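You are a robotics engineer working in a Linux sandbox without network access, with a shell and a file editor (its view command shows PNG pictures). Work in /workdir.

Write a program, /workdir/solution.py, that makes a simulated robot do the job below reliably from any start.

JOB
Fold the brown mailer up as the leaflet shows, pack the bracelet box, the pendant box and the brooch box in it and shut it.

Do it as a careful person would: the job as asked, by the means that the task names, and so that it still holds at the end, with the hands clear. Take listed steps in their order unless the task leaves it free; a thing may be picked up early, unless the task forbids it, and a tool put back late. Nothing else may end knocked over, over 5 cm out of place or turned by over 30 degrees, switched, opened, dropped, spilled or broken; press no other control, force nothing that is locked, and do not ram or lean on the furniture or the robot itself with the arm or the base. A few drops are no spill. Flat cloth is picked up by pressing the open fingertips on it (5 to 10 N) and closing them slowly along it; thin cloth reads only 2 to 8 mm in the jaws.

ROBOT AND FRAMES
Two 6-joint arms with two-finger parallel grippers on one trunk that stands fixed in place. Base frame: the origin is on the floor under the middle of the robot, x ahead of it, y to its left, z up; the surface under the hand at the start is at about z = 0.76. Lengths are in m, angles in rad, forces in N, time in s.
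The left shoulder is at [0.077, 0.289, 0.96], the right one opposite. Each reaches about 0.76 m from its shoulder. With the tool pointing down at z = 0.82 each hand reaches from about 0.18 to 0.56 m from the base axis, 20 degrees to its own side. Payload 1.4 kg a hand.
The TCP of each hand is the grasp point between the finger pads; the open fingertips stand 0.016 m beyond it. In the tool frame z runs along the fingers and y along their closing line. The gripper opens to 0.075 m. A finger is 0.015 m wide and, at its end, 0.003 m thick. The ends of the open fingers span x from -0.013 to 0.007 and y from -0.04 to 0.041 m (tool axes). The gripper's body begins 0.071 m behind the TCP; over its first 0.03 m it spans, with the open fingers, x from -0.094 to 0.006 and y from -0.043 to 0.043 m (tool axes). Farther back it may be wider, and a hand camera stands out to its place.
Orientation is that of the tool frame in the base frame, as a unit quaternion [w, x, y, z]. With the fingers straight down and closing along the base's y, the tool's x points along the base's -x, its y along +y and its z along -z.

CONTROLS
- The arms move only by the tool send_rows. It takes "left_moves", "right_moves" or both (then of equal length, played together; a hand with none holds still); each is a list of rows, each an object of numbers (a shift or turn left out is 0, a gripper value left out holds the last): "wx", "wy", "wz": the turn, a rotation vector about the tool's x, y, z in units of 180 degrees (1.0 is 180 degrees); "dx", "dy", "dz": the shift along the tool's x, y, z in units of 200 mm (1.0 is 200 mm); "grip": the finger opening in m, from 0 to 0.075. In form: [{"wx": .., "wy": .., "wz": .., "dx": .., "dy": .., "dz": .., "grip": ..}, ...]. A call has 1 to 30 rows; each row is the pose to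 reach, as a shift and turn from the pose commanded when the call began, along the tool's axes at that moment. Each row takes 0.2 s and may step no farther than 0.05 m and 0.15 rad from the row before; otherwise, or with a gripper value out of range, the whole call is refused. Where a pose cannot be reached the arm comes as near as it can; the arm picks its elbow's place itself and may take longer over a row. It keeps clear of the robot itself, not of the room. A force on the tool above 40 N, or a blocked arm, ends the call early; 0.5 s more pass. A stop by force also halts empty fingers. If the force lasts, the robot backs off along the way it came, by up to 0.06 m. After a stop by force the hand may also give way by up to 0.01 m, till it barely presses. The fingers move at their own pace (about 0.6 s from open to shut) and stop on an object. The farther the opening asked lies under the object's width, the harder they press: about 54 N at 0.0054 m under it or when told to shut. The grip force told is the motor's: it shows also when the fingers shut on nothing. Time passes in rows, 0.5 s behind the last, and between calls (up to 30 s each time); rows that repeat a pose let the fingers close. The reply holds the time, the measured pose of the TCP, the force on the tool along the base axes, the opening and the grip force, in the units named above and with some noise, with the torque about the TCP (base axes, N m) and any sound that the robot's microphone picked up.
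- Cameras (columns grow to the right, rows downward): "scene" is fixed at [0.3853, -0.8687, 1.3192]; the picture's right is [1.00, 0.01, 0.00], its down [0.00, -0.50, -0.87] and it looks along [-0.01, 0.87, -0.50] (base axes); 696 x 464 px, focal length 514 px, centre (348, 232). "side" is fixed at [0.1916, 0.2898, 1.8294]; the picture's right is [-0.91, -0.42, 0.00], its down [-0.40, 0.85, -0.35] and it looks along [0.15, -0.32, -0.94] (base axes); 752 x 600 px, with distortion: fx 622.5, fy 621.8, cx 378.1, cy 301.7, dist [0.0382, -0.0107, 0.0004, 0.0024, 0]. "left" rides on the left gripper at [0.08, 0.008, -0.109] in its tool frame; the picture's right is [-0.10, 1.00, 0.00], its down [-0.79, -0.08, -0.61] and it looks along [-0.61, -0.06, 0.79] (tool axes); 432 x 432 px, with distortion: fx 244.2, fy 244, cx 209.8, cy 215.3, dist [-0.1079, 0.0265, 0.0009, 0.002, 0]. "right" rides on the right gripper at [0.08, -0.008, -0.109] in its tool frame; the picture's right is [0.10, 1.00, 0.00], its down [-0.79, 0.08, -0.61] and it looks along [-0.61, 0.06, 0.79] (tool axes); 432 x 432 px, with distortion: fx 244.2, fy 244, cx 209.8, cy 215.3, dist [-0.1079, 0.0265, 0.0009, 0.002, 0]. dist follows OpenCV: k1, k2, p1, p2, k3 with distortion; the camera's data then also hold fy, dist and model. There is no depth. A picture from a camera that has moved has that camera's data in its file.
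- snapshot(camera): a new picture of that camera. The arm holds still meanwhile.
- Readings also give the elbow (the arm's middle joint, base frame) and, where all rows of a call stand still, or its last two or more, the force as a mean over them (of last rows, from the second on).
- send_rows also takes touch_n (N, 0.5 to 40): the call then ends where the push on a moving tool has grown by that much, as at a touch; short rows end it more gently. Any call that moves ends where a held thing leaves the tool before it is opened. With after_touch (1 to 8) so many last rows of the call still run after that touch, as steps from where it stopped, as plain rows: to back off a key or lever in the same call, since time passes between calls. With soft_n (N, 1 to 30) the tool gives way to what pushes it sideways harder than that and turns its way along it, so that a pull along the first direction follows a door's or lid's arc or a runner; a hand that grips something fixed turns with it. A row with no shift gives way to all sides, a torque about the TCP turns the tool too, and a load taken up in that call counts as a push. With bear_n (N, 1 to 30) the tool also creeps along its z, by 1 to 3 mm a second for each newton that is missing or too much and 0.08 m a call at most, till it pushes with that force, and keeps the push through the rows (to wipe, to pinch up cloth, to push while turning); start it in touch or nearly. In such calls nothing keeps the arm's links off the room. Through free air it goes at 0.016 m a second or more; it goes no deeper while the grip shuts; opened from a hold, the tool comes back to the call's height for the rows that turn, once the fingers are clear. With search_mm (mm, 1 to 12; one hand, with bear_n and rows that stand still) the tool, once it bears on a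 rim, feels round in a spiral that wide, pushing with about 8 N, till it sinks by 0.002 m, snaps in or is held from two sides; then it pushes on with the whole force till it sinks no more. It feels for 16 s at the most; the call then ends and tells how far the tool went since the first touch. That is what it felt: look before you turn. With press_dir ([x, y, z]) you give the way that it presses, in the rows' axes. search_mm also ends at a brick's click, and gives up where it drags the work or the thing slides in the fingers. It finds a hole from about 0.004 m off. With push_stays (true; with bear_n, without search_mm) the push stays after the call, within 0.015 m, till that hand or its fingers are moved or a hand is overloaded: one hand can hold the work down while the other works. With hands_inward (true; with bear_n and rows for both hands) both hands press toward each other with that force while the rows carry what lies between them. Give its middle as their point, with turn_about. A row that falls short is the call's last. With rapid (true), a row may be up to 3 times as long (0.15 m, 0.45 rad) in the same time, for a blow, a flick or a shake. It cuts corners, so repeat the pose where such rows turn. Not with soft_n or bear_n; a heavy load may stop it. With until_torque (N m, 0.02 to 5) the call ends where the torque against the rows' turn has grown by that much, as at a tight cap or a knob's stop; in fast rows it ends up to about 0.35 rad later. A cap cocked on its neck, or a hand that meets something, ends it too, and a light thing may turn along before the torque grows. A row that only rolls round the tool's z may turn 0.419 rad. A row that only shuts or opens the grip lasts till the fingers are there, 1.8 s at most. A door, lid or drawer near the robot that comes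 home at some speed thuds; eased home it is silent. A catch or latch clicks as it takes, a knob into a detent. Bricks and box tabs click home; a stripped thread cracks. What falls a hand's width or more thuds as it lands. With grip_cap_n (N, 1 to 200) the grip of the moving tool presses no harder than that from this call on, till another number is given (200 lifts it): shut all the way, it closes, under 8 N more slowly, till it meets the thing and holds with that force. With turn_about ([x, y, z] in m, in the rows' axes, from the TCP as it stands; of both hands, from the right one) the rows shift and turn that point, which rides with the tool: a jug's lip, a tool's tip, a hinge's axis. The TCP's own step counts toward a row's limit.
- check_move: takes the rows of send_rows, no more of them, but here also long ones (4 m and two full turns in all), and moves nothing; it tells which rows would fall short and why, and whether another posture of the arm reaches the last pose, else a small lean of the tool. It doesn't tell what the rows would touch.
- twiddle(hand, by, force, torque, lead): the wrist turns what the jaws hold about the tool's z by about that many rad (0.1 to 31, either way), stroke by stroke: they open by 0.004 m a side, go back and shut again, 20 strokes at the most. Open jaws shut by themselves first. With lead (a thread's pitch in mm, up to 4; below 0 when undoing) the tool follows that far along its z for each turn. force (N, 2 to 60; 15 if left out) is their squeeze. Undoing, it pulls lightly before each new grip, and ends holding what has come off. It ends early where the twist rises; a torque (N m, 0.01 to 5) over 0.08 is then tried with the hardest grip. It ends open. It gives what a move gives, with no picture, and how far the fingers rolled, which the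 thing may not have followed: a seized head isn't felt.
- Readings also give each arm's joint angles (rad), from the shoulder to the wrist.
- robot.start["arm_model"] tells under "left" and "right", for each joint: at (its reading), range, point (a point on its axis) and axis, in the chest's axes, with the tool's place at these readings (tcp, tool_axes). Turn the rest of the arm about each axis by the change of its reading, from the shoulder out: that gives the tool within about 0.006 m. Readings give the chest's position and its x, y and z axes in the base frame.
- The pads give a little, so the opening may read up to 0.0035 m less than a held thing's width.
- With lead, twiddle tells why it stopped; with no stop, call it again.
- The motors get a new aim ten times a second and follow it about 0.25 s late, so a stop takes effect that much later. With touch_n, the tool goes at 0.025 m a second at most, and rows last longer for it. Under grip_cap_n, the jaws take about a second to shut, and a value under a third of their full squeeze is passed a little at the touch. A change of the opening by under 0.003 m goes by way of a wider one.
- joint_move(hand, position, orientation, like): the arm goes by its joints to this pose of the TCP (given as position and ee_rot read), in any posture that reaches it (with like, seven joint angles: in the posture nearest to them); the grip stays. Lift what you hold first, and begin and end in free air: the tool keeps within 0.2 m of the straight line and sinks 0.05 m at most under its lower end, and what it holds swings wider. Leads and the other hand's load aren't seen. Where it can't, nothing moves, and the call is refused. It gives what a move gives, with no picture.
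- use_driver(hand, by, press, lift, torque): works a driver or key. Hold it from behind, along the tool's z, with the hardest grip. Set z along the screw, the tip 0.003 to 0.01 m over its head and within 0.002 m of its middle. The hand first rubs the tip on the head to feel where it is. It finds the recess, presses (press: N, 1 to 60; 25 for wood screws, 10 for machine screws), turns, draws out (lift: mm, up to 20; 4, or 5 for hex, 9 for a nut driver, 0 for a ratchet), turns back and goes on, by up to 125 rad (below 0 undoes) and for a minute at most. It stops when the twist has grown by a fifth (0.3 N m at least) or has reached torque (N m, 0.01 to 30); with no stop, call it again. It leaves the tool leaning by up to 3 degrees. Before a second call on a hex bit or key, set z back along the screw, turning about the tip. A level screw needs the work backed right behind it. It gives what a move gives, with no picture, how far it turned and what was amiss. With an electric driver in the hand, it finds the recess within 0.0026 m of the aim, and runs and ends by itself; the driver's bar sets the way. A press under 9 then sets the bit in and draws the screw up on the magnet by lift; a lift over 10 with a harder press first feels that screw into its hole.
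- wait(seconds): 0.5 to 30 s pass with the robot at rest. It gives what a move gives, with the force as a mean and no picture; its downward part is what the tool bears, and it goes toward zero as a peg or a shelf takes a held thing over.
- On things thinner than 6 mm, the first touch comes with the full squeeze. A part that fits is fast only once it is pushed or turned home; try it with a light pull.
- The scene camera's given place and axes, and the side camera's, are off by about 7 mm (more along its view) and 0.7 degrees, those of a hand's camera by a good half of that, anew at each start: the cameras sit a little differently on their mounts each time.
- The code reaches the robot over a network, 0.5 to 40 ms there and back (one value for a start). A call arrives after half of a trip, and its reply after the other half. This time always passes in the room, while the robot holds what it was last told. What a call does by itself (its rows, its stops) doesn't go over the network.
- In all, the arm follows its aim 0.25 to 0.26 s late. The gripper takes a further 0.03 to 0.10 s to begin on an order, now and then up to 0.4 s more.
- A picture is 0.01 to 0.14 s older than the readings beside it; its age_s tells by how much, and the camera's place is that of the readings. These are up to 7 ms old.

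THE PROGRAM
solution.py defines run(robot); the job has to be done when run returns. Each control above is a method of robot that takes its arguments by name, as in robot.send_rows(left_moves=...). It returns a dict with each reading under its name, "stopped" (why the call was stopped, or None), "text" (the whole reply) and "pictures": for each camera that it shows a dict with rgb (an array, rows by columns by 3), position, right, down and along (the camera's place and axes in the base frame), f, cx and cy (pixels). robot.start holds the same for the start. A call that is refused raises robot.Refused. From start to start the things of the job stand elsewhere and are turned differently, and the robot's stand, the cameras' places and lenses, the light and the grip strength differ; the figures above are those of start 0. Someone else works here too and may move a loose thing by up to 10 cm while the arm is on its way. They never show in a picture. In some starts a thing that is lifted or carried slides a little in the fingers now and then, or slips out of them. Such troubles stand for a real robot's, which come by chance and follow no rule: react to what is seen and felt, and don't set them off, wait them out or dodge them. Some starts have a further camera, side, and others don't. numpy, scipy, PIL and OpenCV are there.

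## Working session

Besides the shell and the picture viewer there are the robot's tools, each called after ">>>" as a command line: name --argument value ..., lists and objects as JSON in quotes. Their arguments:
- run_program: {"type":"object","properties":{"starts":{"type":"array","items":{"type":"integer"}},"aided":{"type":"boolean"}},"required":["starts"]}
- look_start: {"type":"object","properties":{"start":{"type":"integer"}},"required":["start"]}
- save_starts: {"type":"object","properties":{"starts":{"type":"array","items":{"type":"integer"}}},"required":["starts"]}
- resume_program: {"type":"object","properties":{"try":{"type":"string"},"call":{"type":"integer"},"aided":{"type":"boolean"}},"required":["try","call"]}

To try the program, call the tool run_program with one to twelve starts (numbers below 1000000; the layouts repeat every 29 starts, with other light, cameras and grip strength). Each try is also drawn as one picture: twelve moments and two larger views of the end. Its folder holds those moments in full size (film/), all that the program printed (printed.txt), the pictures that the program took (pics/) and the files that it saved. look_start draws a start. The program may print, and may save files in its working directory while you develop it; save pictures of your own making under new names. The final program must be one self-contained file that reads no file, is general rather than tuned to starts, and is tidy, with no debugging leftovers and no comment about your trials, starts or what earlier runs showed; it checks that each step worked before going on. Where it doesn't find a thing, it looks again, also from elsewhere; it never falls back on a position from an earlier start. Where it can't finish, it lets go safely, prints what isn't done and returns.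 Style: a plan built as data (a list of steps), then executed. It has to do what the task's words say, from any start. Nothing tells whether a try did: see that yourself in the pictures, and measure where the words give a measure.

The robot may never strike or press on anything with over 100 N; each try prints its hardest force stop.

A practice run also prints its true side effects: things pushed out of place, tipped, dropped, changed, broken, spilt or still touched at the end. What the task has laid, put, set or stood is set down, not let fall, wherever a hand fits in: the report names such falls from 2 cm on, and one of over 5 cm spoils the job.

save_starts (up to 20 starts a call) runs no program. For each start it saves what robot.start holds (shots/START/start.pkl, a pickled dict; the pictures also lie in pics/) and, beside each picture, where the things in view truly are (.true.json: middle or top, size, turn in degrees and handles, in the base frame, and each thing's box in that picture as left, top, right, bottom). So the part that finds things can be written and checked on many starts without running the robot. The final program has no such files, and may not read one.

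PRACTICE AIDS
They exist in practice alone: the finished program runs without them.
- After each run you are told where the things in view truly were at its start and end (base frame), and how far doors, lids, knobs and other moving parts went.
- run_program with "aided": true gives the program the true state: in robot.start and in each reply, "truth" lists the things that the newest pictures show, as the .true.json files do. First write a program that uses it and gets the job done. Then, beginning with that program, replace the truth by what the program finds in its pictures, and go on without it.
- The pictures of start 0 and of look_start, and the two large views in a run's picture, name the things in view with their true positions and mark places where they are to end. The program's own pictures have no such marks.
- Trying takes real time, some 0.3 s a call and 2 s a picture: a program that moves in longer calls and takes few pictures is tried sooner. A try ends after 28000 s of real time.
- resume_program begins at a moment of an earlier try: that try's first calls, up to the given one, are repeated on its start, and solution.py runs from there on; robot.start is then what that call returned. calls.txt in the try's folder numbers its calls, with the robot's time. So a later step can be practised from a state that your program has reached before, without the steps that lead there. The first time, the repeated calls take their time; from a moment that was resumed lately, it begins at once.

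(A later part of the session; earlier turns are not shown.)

```bash
cd /workdir; cat src/d_motion.py src/e_look.py
```

```text
# ---------------------------------------------------------------- moving without bumping into things

ROW_TIME = 0.2
NOWHERE = np.array([3000.0, 0, 0])
ROBOT_BODY = [((-150, -470, 800), (165, 470, 858)), ((-40, -40, 850), (40, 40, 1600)),
              ((10, 250, 850), (125, 350, 1000)), ((10, -350, 850), (125, -250, 1000))]
BOX_SIZES = {"bracelet box": (150, 42, 19), "pendant box": (80, 54, 19), "brooch box": (54, 54, 19)}


def tight(room, least, plenty):
    """0 where there is plenty of room, 1 where there is just enough, and more below that."""
    return np.maximum((plenty - room) / (plenty - least), 0) ** 2


def pointing(roll, lean, towards):
    """Tool axes: fingers down, rolled, and with the wrist leaning towards that compass direction."""
    return turn(spin(turn(EZ, towards), EY), lean) @ turn(EZ, roll) @ DOWN


def tip_at(R, point, tip=TIP):
    return pose(R, point - spin(R, tip))


@dataclass
class Stroke:
    """The ways in which a hand could make one movement; poses and forces are in the mailer's frame."""
    side: str
    poses: np.ndarray  # ways x moments x 4 x 4
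    cost: np.ndarray
    gaps: np.ndarray = 0.0
    forces: np.ndarray = 0.0
    angles: dict = field(default_factory=dict)
    touches: tuple = ()

    def __post_init__(self):
        moments = self.poses.shape[-3]
        self.gaps = np.broadcast_to(self.gaps, moments).astype(float)
        self.forces = np.broadcast_to(self.forces, (moments, 3)).astype(float)

    def way(self, index):
        return replace(self, poses=self.poses[index], cost=self.cost[index])


class Rig:
    """The two arms and what is known about the things around them."""

    def __init__(self, robot):
        self.robot = robot
        self.reply = robot.start
        self.arms = {side: Arm(side) for side in SIGN}
        self.random = np.random.default_rng(0)
        self.place = NOWHERE
        self.angles = {name: 0.0 for name in PANELS if name != "floor"}
        self.boxes = {}
        self.carried = {}
        for side in SIGN:
            self.take_readings_as_aim(side)

    @property
    def frame(self):
        return placed(*self.place)

    def read_pose(self, side):
        w, x, y, z = self.reply[f"{side}_ee_rot"]
        return pose(Rotation.from_quat([x, y, z, w]).as_matrix(), np.multiply(self.reply[f"{side}_position"], 1000))

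    def read_joints(self, side):
        return self.arms[side].ik(self.read_pose(side))

    def read_force(self, side):
        """The push of that hand on its work, in the mailer's axes."""
        return -spin(inv(self.frame), self.reply.get(f"{side}_mean force", self.reply[f"{side}_force"]))

    def read_gap(self, side):
        return self.reply[f"{side}_opening"] * 1000

    def hand(self, side):
        """Where that hand is, in the mailer's frame."""
        return inv(self.frame) @ self.arms[side].true(self.read_joints(side))

    def take_readings_as_aim(self, side):
        arm = self.arms[side]
        arm.aim, arm.force = self.read_pose(side), np.zeros(3)
        arm.pose = arm.true(self.read_joints(side))

    def wait(self, seconds):
        self.reply = self.robot.wait(seconds=seconds)

    def play(self, tracks, rest=0, **options):
        """Sends rows of motor angles and finger gaps for one or both arms, splitting rows that are too long."""
        pieces, rows = 1, {}
        for side, (q, gaps) in tracks.items():
            arm = self.arms[side]
            q = np.r_[[arm.ik(arm.aim)], np.clip(q, JOINT_LOW + .004, JOINT_HIGH - .004)]
            steps = inv(arm.fk(q[:-1])) @ arm.fk(q[1:])
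            pieces = np.maximum(pieces, np.maximum(norm(steps[:, :3, 3]) / 48, norm(rotvec(steps[:, :3, :3])) / .144))
            rows[side] = np.c_[q, np.r_[arm.gap, gaps]]
        ends = np.r_[0, np.cumsum(np.ceil(pieces))]
        order = np.arange(1, ends[-1] + rest + 1)
        for part in np.array_split(order, -(-len(order) // 30)):
            moves = {}
            for side in tracks:
                arm = self.arms[side]
                *q, gaps = (np.interp(part, ends, column) for column in rows[side].T)
                aims = arm.fk(np.transpose(q))
                steps = inv(arm.aim) @ aims
                table = np.c_[rotvec(steps[:, :3, :3]) / np.pi, steps[:, :3, 3] / 200, np.clip(gaps / 1000, 0, .075)]
                moves[f"{side}_moves"] = [dict(zip(("wx", "wy", "wz", "dx", "dy", "dz", "grip"), row))
                                          for row in table.tolist()]
                arm.aim, arm.gap = aims[-1], gaps[-1]
            try:
                self.reply = self.robot.send_rows(**moves, **options)
                trouble = self.reply["stopped"] or next((v for k, v in self.reply.items() if "out of reach" in k), None)
            except self.robot.Refused as refusal:
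                trouble = str(refusal)
            if trouble:
                for side in tracks:
                    self.settle(side)
                raise Failed(f"the arm was stopped: {trouble}")

    def settle(self, side):
        """Makes the arm's aim the place where it is, after a move was cut short."""
        try:
            self.reply = self.robot.joint_move(hand=side, position=list(self.reply[f"{side}_position"]),
                                               orientation=list(self.reply[f"{side}_ee_rot"]))
        except self.robot.Refused:
            pass
        self.take_readings_as_aim(side)

    def glide(self, goals, speed=60, rest=0, **options):
        """Moves hands in step through (poses, gaps, forces) given in the mailer's frame."""
        keys, spans = {}, 1e-3
        for side, (poses, gaps, forces) in goals.items():
            arm = self.arms[side]
            poses = np.concatenate([[arm.pose], self.frame @ np.reshape(poses, (-1, 4, 4))])
            gaps = np.r_[arm.gap, np.broadcast_to(arm.gap if gaps is None else gaps, len(poses) - 1)]
            forces = np.r_[[arm.force], np.broadcast_to(spin(self.frame, forces), (len(poses) - 1, 3))]
            aims = arm.fk(arm.motor(poses, forces))
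            steps = inv(aims[:-1]) @ aims[1:]
            spans = np.maximum(spans, np.max([norm(steps[:, :3, 3]) / speed, norm(rotvec(steps[:, :3, :3])) / .55,
                                              np.abs(np.diff(gaps)) / 60], 0))
            keys[side] = poses, gaps, forces
        times = np.r_[0, np.cumsum(spans)]
        at = np.interp(np.linspace(0, times[-1], int(times[-1] / ROW_TIME) + 2)[1:], times, np.arange(len(times)))
        i = np.minimum(at.astype(int), len(spans) - 1)
        share = (at - i)[:, None]
        tracks = {}
        for side, (poses, gaps, forces) in keys.items():
            arm = self.arms[side]
            steps = inv(poses[i]) @ poses[i + 1]
            dense = poses[i] @ pose(rot(rotvec(steps[:, :3, :3]) * share), steps[:, :3, 3] * share)
            tracks[side] = (arm.motor(dense, forces[i] + (forces[i + 1] - forces[i]) * share),
                            np.interp(at, np.arange(len(gaps)), gaps))
            arm.pose, arm.force = poses[-1], forces[-1]
        self.play(tracks, rest, **options)

    def move(self, side, poses, gaps=None, forces=(0, 0, 0), **options):
        self.glide({side: (poses, gaps, forces)}, **options)

    def follow(self, stroke, part, **options):
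        self.move(stroke.side, stroke.poses[part], stroke.gaps[part], stroke.forces[part], **options)

    def grip(self, side, gap, **options):
        arm = self.arms[side]
        self.play({side: (arm.ik(arm.aim)[None], np.array([gap], float))}, rest=3, **options)

    def crowding(self, side, poses, gaps, angles=None, touches=(), spare=0):
        """How cramped a hand is at each of its poses (base frame), and the balls that cover its arm there."""
        balls = self.arms[side].balls(poses, gaps)
        local = put(inv(self.frame), balls)
        angles = {**self.angles, **(angles or {})}
        loose = np.concatenate([card_distance(local[..., :FINGERS, :], angles, touches),
                                card_distance(local[..., FINGERS:, :], angles)], -1)
        for name, where in self.boxes.items():
            if name not in touches:
                half = np.divide(BOX_SIZES[name], 2)
                loose = np.minimum(loose, box_distance(put(inv(where), balls), -half, half))
        low = local[..., 2] - BALL_RADII
        if "table" in touches:
            low = low[..., FINGER_ENDS:]
        return (self.near_body(balls) + tight(low.min(-1), 3, 8 + spare)
                + tight((loose - BALL_RADII).min(-1), 2, 8 + spare)), balls

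    @staticmethod
    def near_body(balls):
        return tight((np.min([box_distance(balls, *box) for box in ROBOT_BODY], 0) - BALL_RADII).min(-1), 14, 26)

    @staticmethod
    def elbowing(balls, others):
        balls, others = np.float32(balls - (400, 0, TABLE)), np.float32(others - (400, 0, TABLE))
        square = ((balls ** 2).sum(-1)[..., :, None] + (others ** 2).sum(-1)[..., None, :]
                  - 2 * balls @ np.swapaxes(others, -1, -2))
        apart = np.sqrt(np.maximum(square, 0)) - np.float32(BALL_RADII[:, None] + BALL_RADII)
        return tight(apart.min((-1, -2)), 18, 35)

    def rate(self, stroke, keep=60):
        """The best ways of a stroke: their numbers, how cramped they are and the balls that they sweep."""
        moments = stroke.poses.shape[1]
        some = np.unique(np.linspace(0, moments - 1, min(moments, 14)).round().astype(int))
        poses = self.frame @ stroke.poses[:, some]
        arm = self.arms[stroke.side]
        q = arm.motor(poses, spin(self.frame, stroke.forces[some]))
        strain = tight(joint_room(q).min(1), .02, .14)
        ways = np.argsort(stroke.cost + strain)[:8 * keep]
        angles = {name: a[some] if np.size(a) == moments > 1 else a for name, a in stroke.angles.items()}
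        crowding, balls = self.crowding(stroke.side, poses[ways], stroke.gaps[some], angles, stroke.touches)
        aimed = arm.balls(arm.fk(q[ways, ::2]), stroke.gaps[some][::2])
        cramp = strain[ways] + crowding.max(1) + self.near_body(aimed).max(1)
        balls = np.concatenate([balls, aimed], 1)
        best = np.argsort(stroke.cost[ways] + cramp)[:keep]
        return ways[best], cramp[best], balls[best]

    def choose(self, first, *others, limit=4.0):
        """Picks a way for a stroke of one hand and for the strokes that the other hand makes meanwhile."""
        ways, cramp, balls = self.rate(first)
        total, picks = first.cost[ways] + cramp, []
        for stroke in others:
            its_ways, its_cramp, its_balls = self.rate(stroke, 30)
            pair = its_cramp + np.array([self.elbowing(its_balls[:, :, None], b).max((1, 2)) for b in balls])
            best = (pair + stroke.cost[its_ways]).argmin(1)
            pair = pair[np.arange(len(ways)), best]
            total, cramp = total + pair + stroke.cost[its_ways[best]], np.maximum(cramp, pair)
            picks.append(its_ways[best])
        best = total.argmin()
        self.cramp = cramp[best], total[best]
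        if cramp[best] > limit:
            raise Failed("there is no room for the hands")
        return [first.way(ways[best])] + [stroke.way(pick[best]) for stroke, pick in zip(others, picks)]

    def travel(self, side, goal, gap, rest=0):
        """Takes a hand through free air to a pose in the mailer's frame, round whatever is in the way."""
        arm, other = self.arms[side], self.arms[OTHER[side]]
        goal = self.frame @ goal
        low, high = JOINT_LOW + .01, JOINT_HIGH - .01
        start, end = arm.ik(arm.aim), np.clip(arm.motor(goal), low, high)
        others = other.balls(other.pose, other.gap)

        def route(bows, share):
            waves = np.sin(np.pi * share[:, None] * np.arange(1, 5))
            return np.clip(start + (end - start) * share[:, None] + waves @ bows, low, high)

        def opening(share):
            return np.interp(share, (.25, .75), (arm.gap, gap))

        share = np.linspace(0, 1, 26)
        bows, spread = np.zeros((4, 6)), np.array([.25, .25, .25, .3, .3, .2]) / np.arange(1, 5)[:, None]
        for attempt in range(24):
            tries = bows + self.random.normal(size=(24, 4, 6)) * spread * np.linspace(0, 1, 24)[:, None, None] ** 2
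            q = route(tries if attempt else tries[:1], share)
            poses = arm.true(q)
            cramp, balls = self.crowding(side, poses, opening(share), spare=16)
            cramp += self.elbowing(balls, others) + self.load_crowding(side, poses) + tight(joint_room(q), 0, .05)
            cramp = np.sqrt(cramp)
            excused = np.maximum(cramp[:, :1] - 6 * share, cramp[:, -1:] - 6 * share[::-1])
            worst = np.maximum(cramp - np.maximum(excused, 0), 0)
            best = (worst.max(1) + worst.mean(1) + .2 * norm(np.diff(q, axis=1)).sum(1)).argmin()
            bows = tries[best]
            if worst[best].max() < .15 + .03 * attempt:
                break
        if worst[best].max() > 1:
            raise Failed(f"there is no free way for the {side} hand")
        share = np.linspace(0, 1, 200)
        q = route(bows, share)
        steps = inv(arm.fk(q[:-1])) @ arm.fk(q[1:])
        spans = np.max([norm(steps[:, :3, 3]) / 220, norm(rotvec(steps[:, :3, :3])) / .68,
                        np.abs(np.diff(q, axis=0)).max(1) / .9], 0)
        times = np.r_[0, np.cumsum(spans + 1e-3)]
        share = np.interp(np.linspace(0, times[-1], int(times[-1] / ROW_TIME) + 2)[1:], times, share)
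        arm.pose, arm.force = goal, np.zeros(3)
        self.play({side: (route(bows, share), opening(share))}, rest)

    def load_crowding(self, side, poses):
        """How near a carried box comes to the card, the table and the robot."""
        if side not in self.carried:
            return 0
        name, held = self.carried[side]
        corners = choices((-.5, -.25, 0, .25, .5), (-.5, .5), (-.5,)).T * BOX_SIZES[name]
        points = put((poses @ held)[..., None, :, :], corners)
        room = np.min([card_distance(put(inv(self.frame), points), self.angles), points[..., 2] - TABLE - 20,
                       box_distance(points, *ROBOT_BODY[0])], 0)
        return tight(room.min(-1), 8, 30)

    def begin(self, stroke):
        self.travel(stroke.side, stroke.poses[0], stroke.gaps[0])

    def feel_down(self, side, target, depth=7):
        """Lowers the fingertips until they bear on something; gives how far above the target that was, or None."""
        self.move(side, pose(p=6 * EZ) @ target, rest=2)
        idle = np.clip(self.read_force(side)[2], -1, 1)
        for height in np.arange(0, -depth, -1.5):
            self.move(side, pose(p=height * EZ) @ target, rest=2)
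            if idle - self.read_force(side)[2] > 2.2:
                return self.hand(side)[2, 3] - target[2, 3]
        return None

    def press(self, hold, force):
        """Sets the fingertips on the card and presses it to the table."""
        side, target = hold.side, hold.poses[0]
        self.travel(side, target @ pose(p=-35 * EZ), hold.gaps[0])
        height = self.feel_down(side, target, 14)
        if height is None:
            raise Failed(f"the {side} hand does not feel the card")
        hold.poses = pose(p=height * EZ) @ hold.poses
        hold.forces[0] = -.6 * force * EZ
        for _ in range(4):
            self.follow(hold, 0, rest=3)
            missing = -force * EZ - self.read_force(side)
            if abs(missing[2]) < 2 and norm(missing[:2]) < 1.5:
                break
            hold.forces[0] += np.clip(.8 * missing, -8, 8)

    def let_go(self, hold):
        self.move(hold.side, hold.poses[0], rest=1)
        self.move(hold.side, [pose(p=6 * EZ) @ hold.poses[0], hold.poses[0] @ pose(p=-35 * EZ)])


# ---------------------------------------------------------------- looking at the work

class Watcher(Rig):
    """Keeps track of the mailer and the boxes with the scene camera and the two hand cameras."""

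    def __init__(self, robot):
        super().__init__(robot)
        pictures = robot.start["pictures"]
        self.scene_pose = stated_pose(pictures["scene"])
        for side, arm in self.arms.items():
            arm.camera = inv(self.read_pose(side)) @ stated_pose(pictures[side])
        self.casts = dict.fromkeys(("scene", *SIGN), np.ones(3))
        self.casts = {camera: self.view_of(camera, pictures[camera]).table_cast() for camera in self.casts}

    def view_of(self, camera, picture):
        balls = []
        for side, arm in self.arms.items():
            q = self.read_joints(side)
            upper_arm = put(arm.links(q)[1], choices((20,), (0,), range(-80, 250, 40)).T)
            balls += [np.c_[arm.balls(arm.true(q), self.read_gap(side)), BALL_RADII * 1.1 + 4],
                      np.c_[upper_arm, np.full(len(upper_arm), 45)]]
        if camera == "scene":
            return View(camera, picture, self.scene_pose, np.concatenate(balls), self.casts[camera])
        arm = self.arms[camera]
        joints = arm.ik(stated_pose(picture) @ inv(arm.camera))
        view = View(camera, picture, arm.eye(joints), np.concatenate(balls), self.casts[camera])
        view.joints = joints
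        return view

    def view(self, camera):
        return self.view_of(camera, self.robot.snapshot(camera=camera)["pictures"][camera])

    def park(self, side):
        s = SIGN[side]
        self.travel(side, inv(self.frame) @ pose(turn(EZ, 45 * s) @ DOWN, (235, 480 * s, 1010)), WIDE)

    def survey_poses(self, side, count):
        """Widely differing poses, in a short order, from which that hand's camera sees much of the flat blank."""
        arm, other = self.arms[side], self.arms[OTHER[side]]
        roll, lean, towards, x, y, distance = self.random.uniform((-180, 0, -180, -30, -90, 210), (180, 65, 180, 150, 90, 330), (1500, 6)).T
        R = pointing(roll, lean, towards)
        poses = self.frame @ tip_at(R, np.c_[x, y, 0 * x], put(arm.camera, np.outer(distance, (0, -.3, .95))))
        q = arm.motor(poses)
        cramp, balls = self.crowding(side, poses[:, None], WIDE)
        good = ((joint_room(q) > .12) & (cramp[:, 0] == 0) & ((balls[:, 0, :, 2] - BALL_RADII).min(-1) > TABLE + 80)
                & (self.elbowing(balls[:, 0], other.balls(other.pose, other.gap)) == 0))
        poses, q = poses[good], q[good]
        if len(q) < count:
            raise Failed(f"the {side} camera cannot be brought over the blank")
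        picked = [0]
        while len(picked) < count:
            picked.append(norm(q[:, None] - q[picked]).min(1).argmax())
        here = arm.ik(arm.aim)
        while picked:
            nearest = picked.pop(np.abs(q[picked] - here).max(1).argmin())
            here = q[nearest]
            yield inv(self.frame) @ poses[nearest]

    def find_blank(self):
        for side in SIGN:
            self.park(side)
        scene = self.view("scene")
        rough = search_place([scene], np.array([400, 100, 0.0]), self.angles, 360, 180)
        self.place = fit_card([scene], rough, self.angles, {}, (20, 20, 5), (.005, 4), (12, 9, 5, 3)).place

    def survey(self):
        """Calibrates both arms and all three cameras on the flat blank."""
        views = []
        for side in SIGN:
            for goal in self.survey_poses(side, 15):
                self.travel(side, goal, WIDE, rest=2)
                views.append(self.view(side))
            self.park(side)
        for reaches in ((30, 24, 18, 12, 9, 5, 3), (9, 5, 3)):
            self.place, misses = calibrate(self.arms.values(), views, self.place, reaches)
        scene = self.view("scene")
        fit = fit_card([scene], self.place, self.angles, {}, [1e-3] * 3, (.02, 15), (14, 9, 5, 3, 3))
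        self.note(f"misses {np.sort(misses).round(1)} scene {fit.agreement:.2f}")
        if np.percentile(misses, 80) > 2.5 or fit.agreement < .5:
            raise Failed("the pictures of the blank disagree")
        self.scene_pose = scene.pose
```

```bash
cd /workdir; cat src/f_strokes.py src/g_job.py; cat dev/harness.py; cat solution.py; cat dev/build.sh dev/outs.sh
```

```text
# ---------------------------------------------------------------- movements that fold card

HOLD = 25  # N with which one hand pins the card to the table
YIELD = 0.8  # N mm of moment that bend one mm of crease


def compass(vector):
    return np.degrees(np.arctan2(vector[1], vector[0]))


def holding(side, spots, *strokes, on="floor"):
    """Shut fingertips standing on the card, clear of all that the other hand's strokes swing about."""
    spot, roll, lean, towards = choices(range(len(spots)), range(-135, 181, 45), (0, 15, 28, 40, 50, 58), range(0, 360, 20))
    wanted = (lean > 0) | (towards == 0)
    spot, roll, lean, towards = spot[wanted].astype(int), roll[wanted], lean[wanted], towards[wanted]
    points = np.c_[np.array(spots)[spot], CARD + 2.5 * np.sin(np.radians(lean))]
    names = {name for stroke in strokes for name in stroke.angles}
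    swings = {name: np.concatenate([np.resize(s.angles.get(name, 0.0), len(s.gaps)) for s in strokes]) for name in names}
    return Stroke(side, tip_at(pointing(roll, lean, towards), points)[:, None], (lean / 70) ** 2 + .1 * spot,
                  forces=-HOLD * EZ, angles=swings, touches=(on, "table"))


def facing(name, flip, tilt, slant=0.0, yaw=0.0):
    """Tool axes with the fingers closing across a flat panel's edge and the wrist tilted outwards."""
    panel = PANELS[name]
    return (turn(EZ, yaw) @ turn(panel.axis, -np.asarray(tilt)) @ turn(panel.out, slant)
            @ turn(EZ, compass(panel.axis) + flip) @ DOWN)


def prying(side, name, along, flip, slant, axes, points, pushes, swings, cost):
    """The pad of one open finger catches a flat panel's cut edge; then its corner goes through the points."""
    panel, gap = PANELS[name], 40
    first = facing(name, flip, 8, slant)
    corner = np.c_[-6.5 * np.sign(first[:, 2, 0].round(3)), np.sign(first[:, :, 1] @ panel.out) * gap / 2, 0 * flip + TIP[2]]
    edge = panel.point(panel.length + np.array([6, 6, -1, -1]), along) + np.outer([35, 0, 0, 0], EZ) - CARD / 2 * EZ
    forces = -np.outer(np.r_[0, 0, 3, pushes[0], pushes], panel.out)
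    forces[2:4, 2] = -1.5
    poses = tip_at(np.concatenate([np.repeat(first[:, None], 4, 1), axes], 1), np.r_[edge, points], corner[:, None])
    return Stroke(side, poses, cost + (slant / 30) ** 2, gap, forces,
                  {name: np.r_[0, 0, 0, 0, angles] for name, angles in swings.items()}, (name, "table"))


def on_face(name, swings, radii, along, proud=CARD / 2):
    """Points on a panel's outer face while the card swings."""
    return put(panel_frames(swings)[name], PANELS[name].point(radii, along) - np.multiply.outer(proud, EZ))


def front_raising(side):
    """Pries the front wall up and folds it far enough over to spring back upright."""
    name = "front wall"
    angles = np.array([3, 6, 10, 15, 22, 30, 38, 50, 65, 80, 100, 122, 143])
    flip, slant, tilt = choices((0, 180), range(-40, 41, 10), (28, 22))
    axes = between(facing(name, flip, 8, slant)[:, None], facing(name, flip, tilt, slant)[:, None], np.minimum(angles / 15, 1))
    points = on_face(name, {name: angles}, np.interp(angles, (38, 72), (70, 55)), 40 * SIGN[side])
    pushes = np.interp(angles, (35, 65, 140), (8, 4, 2.5))
    return prying(side, name, 40 * SIGN[side], flip, slant, axes, points, pushes, {name: angles}, (28 - tilt) / 20)


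def wing_creasing(side):
    """Pries a lid wing up far enough for its edge to stay off the table."""
    name, along = f"{side} lid wing", 218
    angles, pushes = np.array([(3, 4.5), (7, 4.5), (11, 4.5), (15, 4.5), (21, 4.5), (27, 4)]).T
    flip, slant, tilt = choices((0, 180), range(-40, 41, 10), (32, 25))
    axes = between(facing(name, flip, 8, slant)[:, None], facing(name, flip, tilt, slant)[:, None], np.minimum(angles / 20, 1))
    swings = {name: angles}
    return prying(side, name, along, flip, slant, axes, on_face(name, swings, 61, along), pushes, swings, (32 - tilt) / 20)


def back_raising(side):
    """Slides the lower finger under a creased wing like a spatula and swings lid and back wall upright."""
    s, name = SIGN[side], f"{side} lid wing"
    wall = np.array([0, 0, 0, 0, 4, 10, 20, 32, 45, 58, 70, 82])
    share = wall / wall[-1]
    flip, tilt, flat, yaw, steep, roll = choices((0, 180), (72, 69), (88, 76, 64), range(0, 51, 10), (0, 20, 35, 50), (-20, 0, 20))[..., None]
    swings = {name: np.interp(wall, (0, 10), (8, 14)), "lid": np.interp(wall, (0, 15), (0, 7)), "back wall": wall}
    axes = (panel_frames(swings)["lid"][:, :3, :3]
            @ facing(name, flip, tilt + (flat - tilt) * np.minimum(2 * share, 1), yaw=s * (yaw - (yaw + steep) * share)) @ turn(EZ, roll * share))
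    points = on_face(name, swings, 14, 215) + np.zeros((len(flip), 1, 3))
    points[:, :4, 2] = 33, 3, 3, 3
    points[:, :4] -= np.array([74, 74, 37, 0])[:, None] * unit(axes[:, :4, :, 2] * (1, 1, 0))
    pad = np.c_[0 * flip, -np.sign(axes[:, 0, 2, 1]) * WIDE / 2, 0 * flip + TIP[2]]
    forces = spin(panel_frames(swings)["lid"], 1.5 * EZ) * np.minimum(wall / 10, 1)[:, None]
    cost = (72 - tilt) / 20 + ((88 - flat) / 30) ** 2 + (yaw / 60) ** 2 + (roll / 50) ** 2
    return Stroke(side, tip_at(axes, points, pad[:, None]), cost[:, 0], WIDE, forces, swings, (name, "lid", "table"))


def side_swings(side, outer, over):
    return {f"{side} outer wall": outer, f"{side} wall top": over / 2, f"{side} inner wall": over / 2}


def side_raising(side):
    """Pries a side flap up, stands its outer wall against the ears and bends the inner wall over them."""
    name, along = f"{side} inner wall", -6
    outer, over = np.array([(1, 1), (2, 4), (4, 7), (7, 11), (12, 18), (20, 22), (35, 22), (55, 20), (72, 18), (90, 18),
                            (90, 50), (90, 85), (90, 115)], float).T
    flip, slant, tilt = choices((0, 180), range(-40, 41, 10), (28, 22))
    axes = between(facing(name, flip, 8, slant)[:, None], facing(name, flip, tilt, slant)[:, None], np.minimum(outer / 7, 1))
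    swings = side_swings(side, outer, over)
    points = on_face(name, swings, np.interp(outer + over, (38, 72), (67.5, 52)), along)
    pushes = np.interp(outer + over, (15, 45, 110, 180), (4.5, 2.5, 1.5, 0))
    return prying(side, name, along, flip, slant, axes, points, pushes, swings, (28 - tilt) / 20)


def side_rolling(side, angles):
    """One finger rolls the inner wall down while the other backs the outer wall, until they pinch both."""
    s, name = SIGN[side], f"{side} inner wall"
    outer, over = angles[f"{side} outer wall"], angles[f"{side} wall top"] + angles[name]
    outer = np.r_[outer - 8, np.linspace(outer - 8, 90, 4), [90] * 8]
    over = np.r_[[over] * 4, np.linspace(over + 10, 180, 9)]
    swings = side_swings(side, outer, over)
    points = on_face(name, swings, 45, 0, CARD / 2 + 1.5)
    points[0] += 15 * s * EY + 15 * EZ
    gaps = np.clip(108.2 + np.interp(over, (110, 150), (9, 0)) - s * points[:, 1], 9, WIDE)
    gaps[:gaps.argmax()] = gaps.max()
    flip, slant, tilt = choices((0, 180), range(-30, 31, 5), (0, 10))[..., None]
    axes = facing(name, flip, tilt * np.interp(over, (110, 165), (1, 0)), slant)
    finger = np.zeros(axes.shape[:-1]) + 14.5 * EZ
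    finger[..., 1] = -s * np.sign(axes[..., 1, 1]) * (gaps / 2 + 1.5)
    cost = (slant / 30) ** 2 + (10 - tilt) / 50
    return Stroke(side, tip_at(axes, points, finger), cost[:, 0], gaps, 0, swings,
                  (*swings, f"{side} front ear", f"{side} back ear"))


def sweeping(side, name, angles, radius, along, span, leans, directions, touches, entry):
    """Shut fingertips push on a panel's outer face and swing it through a span of angles."""
    panel = PANELS[name]
    base = panel_frames(angles)[panel.parent]
    roll, lean, towards = choices(range(-150, 181, 30), leans, directions)
    swing = np.r_[span[0], np.linspace(*span, 13)]
    fold = base @ panel.fold(swing)
    points = put(fold, panel.point(radius, along) - 3 * EZ)
    points[:, 2] = np.maximum(points[:, 2], 4)
    points[0] += entry
    forces = spin(fold, EZ) * YIELD * np.ptp(panel.outline @ panel.axis) / radius * np.r_[0, 0, [1] * 12][:, None]
    R = pointing(roll, lean, towards)
    blunt = np.maximum(-R[:, :, 0] @ fold[-1, :3, 2], 0)
    cost = ((lean - leans[0]) / 30) ** 2 + ((towards - directions[0]) / 70) ** 2 + blunt ** 2
    return Stroke(side, tip_at(R[:, None], points), cost, 0, forces, {name: swing}, (*touches, "table"))


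# ---------------------------------------------------------------- the job

class Job(Watcher):
    def note(self, *a): pass

    def catch_edge(self, stroke):
        """Lifts an edge a little and lets it go: it then stands just proud enough for the finger to get under it."""
        side, poses, forces = stroke.side, stroke.poses, stroke.forces
        inward = unit(forces[3] * (1, 1, 0))
        self.begin(stroke)
        height = self.feel_down(side, poses[1])
        poses = pose(p=(-4 if height is None else height) * EZ) @ poses
        if height is not None:
            raised = pose(p=6 * EZ) @ poses
            self.move(side, pose(p=.3 * EZ) @ poses[1:3], forces=[0 * inward, inward], speed=20)
            self.move(side, poses[2], forces=4.5 * inward - 3 * EZ)
            self.move(side, raised[2], forces=4.5 * inward, speed=20)
            self.note("nick", side, raised[2])
            self.move(side, raised[1], speed=20)
            poses = pose(p=(self.feel_down(side, poses[1]) or 0) * EZ) @ poses
        stroke = replace(stroke, poses=poses)
        self.follow(stroke, slice(1, 3), speed=20)
        self.follow(stroke, 3)
        self.note("push", side, poses[3])
        return stroke

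    def pry(self, stroke, checked):
        """Gets under an edge and follows the stroke up to a moment at which the card still holds the finger back."""
        for attempt in range(4):
            caught = self.catch_edge(stroke)
            self.follow(caught, slice(4, checked + 1), speed=30, rest=1)
            self.note("pry", stroke.side, caught.poses[checked])
            ahead = put(self.hand(stroke.side), TIP) - put(caught.poses[checked], TIP)
            free = put(inv(self.frame) @ self.arms[stroke.side].true(self.arms[stroke.side].ik(self.arms[stroke.side].aim)), TIP) - put(caught.poses[checked], TIP)
            if ahead @ free < .55 * free @ free:
                return caught
            self.move(stroke.side, [pose(p=15 * EZ) @ caught.poses[checked], pose(p=15 * EZ) @ caught.poses[0]])
        raise Failed("the edge slips off the finger")

    def sweep(self, stroke, dwell=6):
        self.begin(stroke)
        self.follow(stroke, slice(1, 2), rest=2)
        self.note("in", stroke.side, stroke.poses[1])
        self.follow(stroke, slice(2, 7), rest=2)
        self.note("half", stroke.side, stroke.poses[6])
        self.follow(stroke, slice(7, None))
        self.wait(dwell)
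        self.note("top", stroke.side, stroke.poses[-1])
        self.move(stroke.side, stroke.poses[:5:-1])
        self.note("back", stroke.side, stroke.poses[6])

    def wing_sweep(self, side, span):
        s = SIGN[side]
        return sweeping(side, "back wall", self.angles, 148, 125 * s, span, (50, 42, 58),
                        np.array([90, 75, 105, 120, 60, 135]) * s, (f"{side} lid wing",), (0, 55 * s, 2))

    def back_wall(self, side="left"):
        s = SIGN[side]
        strokes = wing_creasing(side), back_raising(side)
        hold, pry, lift = self.choose(holding(OTHER[side], [(x, y * s) for y in (20, -10) for x in (0, -30)], *strokes), *strokes)
        self.press(hold, 28)
        caught = self.pry(pry, 7)
        self.follow(caught, slice(8, None), speed=40, rest=4)
        self.note("creased", side, caught.poses[-1])
        self.move(side, [caught.poses[7], pose(p=25 * s * EY) @ caught.poses[7]])
        self.begin(lift)
        height = self.feel_down(side, lift.poses[1], 14)
        self.note(f"down {height}", side, lift.poses[1])
        lift.poses = pose(p=((height or 0) + 1) * EZ) @ lift.poses
        for part in (slice(1, 3), slice(3, 4), slice(4, 7), slice(7, 9), slice(9, None)):
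            self.follow(lift, part, speed=50)
            self.note("lift", side, lift.poses[part][-1])
            self.peek(side)
        self.wait(2)
        self.move(side, lift.poses[:6:-1])
        self.move(side, pose(p=70 * s * EY) @ lift.poses[7])
        self.note("off")
        self.truelook(())
        self.let_go(hold)

    def peek(self, *a): pass

    def ear_sweep(self, side, end):
        s, e = SIGN[side], 1 if end == "back" else -1
        name = f"{side} {end} ear"
        return sweeping(side, name, self.angles, 46, e * 111, (self.angles[name] - 18, 137), (25, 12, 35, 45),
                        np.array([90, 70, 110, 130, 150, 50]) * s, (name,), (0, 35 * s, 35))

    def ears(self, side):
        s = SIGN[side]
        sweeps = [self.ear_sweep(side, end) for end in ("back", "front")]
        hold, *sweeps = self.choose(holding(OTHER[side], [(x, -145 * s) for x in (0, -20)], on=f"{OTHER[side]} outer wall"), *sweeps)
        self.press(hold, 25)
        for sweep in sweeps:
            self.sweep(sweep, 4)
            self.move(side, pose(p=(0, 15 * s, 45)) @ sweep.poses[6])
            self.truelook(())
        self.let_go(hold)

    def side_wall(self, side):
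        s = SIGN[side]
        strokes = side_raising(side), side_rolling(side, side_swings(side, 52, 62))
        hold, pry, _ = self.choose(holding(OTHER[side], [(x, -y * s) for y in (30, 55, 75) for x in (0, -20)], *strokes), *strokes)
        self.press(hold, 25)
        caught = self.pry(pry, 7)
        for part in (slice(8, 10), slice(10, 12), slice(12, 14), slice(14, 16), slice(16, None)):
            self.follow(caught, part, speed=50)
            self.note("fold", side, caught.poses[part][-1])
        self.wait(4)
        self.move(side, caught.poses[:9:-1])
        self.truelook(("side",))
        self.hold = hold

    def side_roll(self, side):
        roll, = self.choose(side_rolling(side, self.angles))
        self.begin(roll)
        for part in (slice(1, 5), slice(5, 7), slice(7, 9), slice(9, 11), slice(11, 12), slice(12, 13)):
            self.follow(roll, part, speed=40)
            self.note("grip roll", side, roll.poses[part][-1])
        self.peek(side)
        self.grip(side, 6)
        self.note("grip", side, roll.poses[-1])
        self.wait(2)
        self.grip(side, 30)
        self.note("open", side)
        self.move(side, pose(p=65 * EZ) @ roll.poses[-1])
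        self.truelook(())
        self.let_go(self.hold)

    def back_over(self, side="left"):
        s = SIGN[side]
        sweep = self.wing_sweep(side, (self.angles["back wall"] - 18, 148))
        hold, sweep = self.choose(holding(OTHER[side], [(x, -215 * s) for x in (10, -10)], sweep, on=f"{OTHER[side]} inner wall"), sweep)
        self.press(hold, 25)
        self.sweep(sweep)
        self.move(side, pose(p=(0, 55 * s, 0)) @ sweep.poses[5])
        self.let_go(hold)

    def front_wall(self, side="left"):
        s = SIGN[side]
        pry = front_raising(side)
        hold, pry = self.choose(holding(OTHER[side], [(x, y * s) for y in (0, -30, -60) for x in (15, 30)], pry), pry)
        self.press(hold, 28)
        caught = self.pry(pry, 7)
        for part in (slice(8, 10), slice(10, 12), slice(12, 14), slice(14, 17)):
            self.follow(caught, part, speed=40)
            self.note("fold", side, caught.poses[part][-1])
        self.wait(6)
        self.move(side, caught.poses[:11:-1])
        self.note("off")
        self.let_go(hold)

import os
os.environ['OMP_NUM_THREADS']=os.environ['OPENBLAS_NUM_THREADS']='1'
import sys,pickle,time,traceback,copy
import sol
from sol import *
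np.set_printoptions(precision=1,suppress=True,linewidth=200)
CEN={'floor':(0,0),'front wall':(-101.8,0),'back wall':(102.2,0),'lid':(202.2,0)}
for sd,s in SIGN.items():
    for k,v in {'front ear':(-100.8,135),'back ear':(100.8,135),'outer wall':(0,144),'wall top':(0,182.9),'inner wall':(0,221.2),'lid wing':(203.6,123.8)}.items(): CEN[f'{sd} {k}']=(v[0],v[1]*s)
def pr(*a): print(' '.join(' '.join(map(str,a)).replace('[ ','[').split()).replace('. ',' ').replace('.]',']').replace(' ]',']').replace('-0 ','0 ').replace('-0]','0]'))
def short(k): return ''.join(w[0] for w in k.split())
def describe(T):
    z=T[:3,2];lean=np.degrees(np.arccos(-z[2]));tw=compass(-z);R=turn(spin(turn(EZ,tw),EY),-lean)@T[:3,:3]
    return f"r{compass(-R[:,0]):.0f} l{lean:.0f} t{tw:.0f} @{put(T,TIP).round().astype(int)}"
def tdict(r): return {(t['name'].replace('brown mailer ','') if t['name']!='brown mailer' else 'floor'):t for t in r.get('truth') or []}
def tplace(T,ang,guess):
    F=panel_frames(ang);K=[k for k in T if k in CEN]
    if not K: return np.array(guess,float),0
    P=np.array([put(F[k],np.r_[CEN[k],1.4]) for k in K]);Q=np.array([T[k]['centre'] for k in K])*1000
    r=least_squares(lambda x:np.r_[(put(placed(*x),P)-Q).ravel(),(x[2]-guess[2])*.01],guess,loss='soft_l1');return r.x,np.abs(r.fun).max()
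class Spy:
    gauge=np.eye(4)
    def __init__(s,robot,n=0):
        s.r=robot;s.start=robot.start;s.Refused=robot.Refused;s.n=n;s.ang={};s.T={};s.take(robot.start)
    def take(s,r):
        if r.get('truth'): s.T={k:{**t,'centre':put(s.gauge,np.array(t['centre'])*1000)/1000,'yaw':t.get('yaw',0)+compass(s.gauge[:,0])} for k,t in tdict(r).items() if 'centre' in t};s.ang.update({k:t['now'] for k,t in s.T.items() if 'now' in t})
        for k,v in r.items():
            if 'sound' in k or 'heard' in k: print('   SOUND',s.n,k,v)
    def __getattr__(s,name):
        def f(**k):
            r=getattr(s.r,name)(**k);s.n+=1;s.take(r);return r
        return f
class Dev(Job):
    def __init__(s,robot,resume=None):
        sys.stdout=open('out.txt','w',buffering=1);s.log=[];s.t0=time.time();s.shown={}
        Job.__init__(s,Spy(robot))
        if resume:
            d,n=resume;st=pickle.load(open(f'/workdir/runs/{d}/state{n}.pkl','rb'));s.robot.n=n;s.robot.ang={**st.pop('ang'),**s.robot.ang};s.__dict__.update(st);s.robot.gauge=s.gauge
    def ready(s):
        """calibrates, or takes the calibration that an earlier run made on this start"""
        st=s.robot.start;s.key='%.4f_%.4f'%tuple(st['pictures']['scene']['position'][:2]);path=f'/workdir/dev/cal/{s.key}.pkl'
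        s.number=int(os.getcwd().split('start')[-1])
        if os.path.exists(path):
            c=pickle.load(open(path,'rb'));s.place=c['place'];s.scene_pose=c['scene'];s.gauge=c['gauge']
            for h in SIGN: s.arms[h].trim=c[h];s.take_readings_as_aim(h)
        else:
            s.find_blank();pr('found',s.place);s.survey()
            true=np.load('/workdir/dev/poses.npy')[s.number%29]*[1000,1000,57.296]+[0,0,.11];s.gauge=placed(*s.place)@inv(placed(*true));pr('place',s.place,'error',s.place-true)
            for h in SIGN: pr(h,(s.arms[h].trim-TRIM_MEAN)/(TRIM_SPREAD+1e-9))
            pickle.dump(dict(place=s.place,scene=s.scene_pose,gauge=s.gauge,number=s.number,**{h:s.arms[h].trim for h in SIGN}),open(path,'wb'))
        s.robot.gauge=s.gauge;import common;np.set_printoptions(precision=1,suppress=True,linewidth=200)
        s.robot.take({'truth':list(common.load(s.number%29)[1].values())});s.trueboxes(s.robot.T)
    def view(s,cam):
        v=Job.view(s,cam);s.log.append(dict(cam=cam,tag='view',n=s.robot.n,view=copy.copy(v),truth=s.robot.T,ang=dict(s.robot.ang),place=s.place,angles=dict(s.angles)));return v
    def save(s,tag=''):
        st={k:v for k,v in s.__dict__.items() if k not in('robot','log','t0','shown')};st['ang']=s.robot.ang
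        pickle.dump(st,open(f'state{s.robot.n}.pkl','wb'));print(f'== state {s.robot.n} {tag} clock {s.reply["clock"]:.0f} real {time.time()-s.t0:.0f}')
    def snap(s,cam,tag=''):
        if cam=='side':
            if 'side' in s.robot.start['pictures']: s.robot.snapshot(camera=cam)
        else: s.view(cam)
    def trueboxes(s,T):
        for k in BOX_SIZES:
            if k in T: s.boxes[k]=pose(turn(EZ,T[k]['yaw']+(90 if T[k]['size'][1]>T[k]['size'][0]+.005 else 0)),np.array(T[k]['centre'])*1000)
    def peek(s,cam): s.snap(cam,'peek')
    def truelook(s,cams=('side','scene')):
        for c in cams: s.snap(c,'look')
        s.trueboxes(s.robot.T);s.angles.update(s.robot.ang);s.place,e=tplace(s.robot.T,s.robot.ang,s.place);s.note('look')
    def note(s,tag,side=None,want=None):
        R=s.robot;p,e=tplace(R.T,R.ang,s.place);d=inv(s.frame)@placed(*p);o=f'{R.n} {tag}'
        if side:
            tip=put(s.hand(side),TIP);o+=f' {side[0]} tip{tip.round()} F{s.read_force(side).round()}'+(f' gap {s.read_gap(side):.1f}' if abs(s.read_gap(side)-s.arms[side].gap)>1.5 or tag.startswith('grip') else '')
            if want is not None: o+=f' lag{tip-put(want,TIP)}'
        ch={short(k):v for k,v in R.ang.items() if abs(v-s.shown.get(k,0))>.7};s.shown.update({k:v for k,v in R.ang.items() if short(k) in ch})
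        pr(o,' '.join(f'{k}={v}' for k,v in ch.items()),(f'off{np.r_[d[:2,3],p[2]-s.place[2]]}' if np.abs(np.r_[d[:2,3],2*(p[2]-s.place[2])]).max()>1 else '')+(f' e{e:.0f}' if e>2 else '')+(f' TILT {R.T["floor"]["tilt"]}' if R.T.get('floor',{}).get('tilt') else ''))
    def choose(s,*a,**k):
        o=Job.choose(s,*a,**k);print('  plan %.2f %.2f'%s.cramp,' | '.join(x.side[0]+' '+describe(x.poses[min(1,len(x.poses)-1)]) for x in o));return o
    def play(s,*a,**k):
        try: Job.play(s,*a,**k)
        finally: s.trace.append(({h:s.arms[h].aim for h in SIGN},{k:v for k,v in s.reply.items() if k not in('pictures','truth','text')}))
    trace=[]
    def do(s,f):
        try: f()
        except Failed as e: print('FAILED',s.robot.n,str(e)[:110],[f.name for f in traceback.extract_tb(e.__traceback__)][2:5])
        except Exception: traceback.print_exc(file=sys.stdout,limit=-3)
        print(f'end clock {s.reply["clock"]:.0f} real {time.time()-s.t0:.0f} cpu {time.process_time():.0f}')
        pickle.dump(s.log,open('log.pkl','wb'));pickle.dump(s.trace,open('trace.pkl','wb'))
import sys; sys.path.insert(0,'/workdir/dev')
from harness import *
def run(robot):
    j=Dev(robot)
    def f():
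        j.ready()
        for h in SIGN: j.park(h)
        j.truelook(('scene',))
        side='left';name='front wall';pry=front_raising(side)
        hold,pry=j.choose(holding('right',[(30,-20)],pry),pry)
        j.press(hold,28);j.begin(pry);out=[]
        flip=0 if pry.poses[1][:3,0]@facing(name,0,8)[:,0]>0 else 180
        def at(r,z,t=6,slant=0,cx=0):
            R=facing(name,flip,t,slant);c=np.array([-cx*np.sign(facing(name,flip,t,20)[2,0]),np.sign(-R[0,1])*25,16]);return tip_at(R,np.array([-66.5-r,40+cx,z]),c)
        A=lambda:j.robot.ang.get(name,0)
        for mode,push in [(m,p) for p in (4.5,7,3) for m in ('rock','catch','steps','rock2')]:
            try:
                j.move(side,at(76,12),50);h=j.feel_down(side,at(76,0),9);o=[]
                def contact():
                    j.move(side,[at(76,h),at(70,h),at(70,h)],forces=[-1.5*EZ,2.5*EX-2*EZ,(push+1)*EX-2*EZ],speed=20);o.extend([A(),j.read_force(side).round()])
                contact()
                if mode=='steps':
                    for z in (3,6,8,10,12): j.move(side,at(70,h+z),forces=push*EX,speed=20);o.append(A())
                    e=(0,0)
                elif mode=='catch':
                    j.move(side,at(70,h+5),forces=push*EX,speed=20);o.append(A());j.move(side,[at(76,h+5),at(76,h)],speed=20);o.append(A());contact();e=(0,0)
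                elif mode=='rock':
                    j.move(side,[at(70,h+1,6,0,6.5),at(70,h+1,6,12,6.5),at(70,h+1,6,25,6.5)],forces=push*EX,speed=20);o.append(A());e=(25,6.5)
                else:
                    j.move(side,[at(70,h+3,6,0,6.5),at(70,h+3,14,12,6.5),at(70,h+3,22,25,6.5)],forces=push*EX,speed=40);o.append(A());e=(25,6.5)
                j.move(side,at(69,h+13-e[1]/2,24,*e),forces=push*EX,speed=30,rest=3)
                pr(mode,push,round(h,1),*o,'->',A(),j.read_force(side).round())
                j.move(side,[at(70,h+12,24,*e),at(80,h+14),at(80,h+22),at(62,h+14),at(62,h),at(62,h+12)])
            except Failed as e: print('F',e);j.move(side,pry.poses[0])
        j.note('end');j.move(side,pry.poses[0]);j.let_go(hold)
    j.do(f)
cat /workdir/src/[a-z]_*.py > /workdir/dev/sol.py
n=$(ls /workdir/runs | tail -1 | cut -c1-3); for d in /workdir/runs/${n}_*; do echo "#### $(basename $d)"; grep -E "${1:-.}" $d/out.txt | cut -c1-${2:-150}; done; date
```

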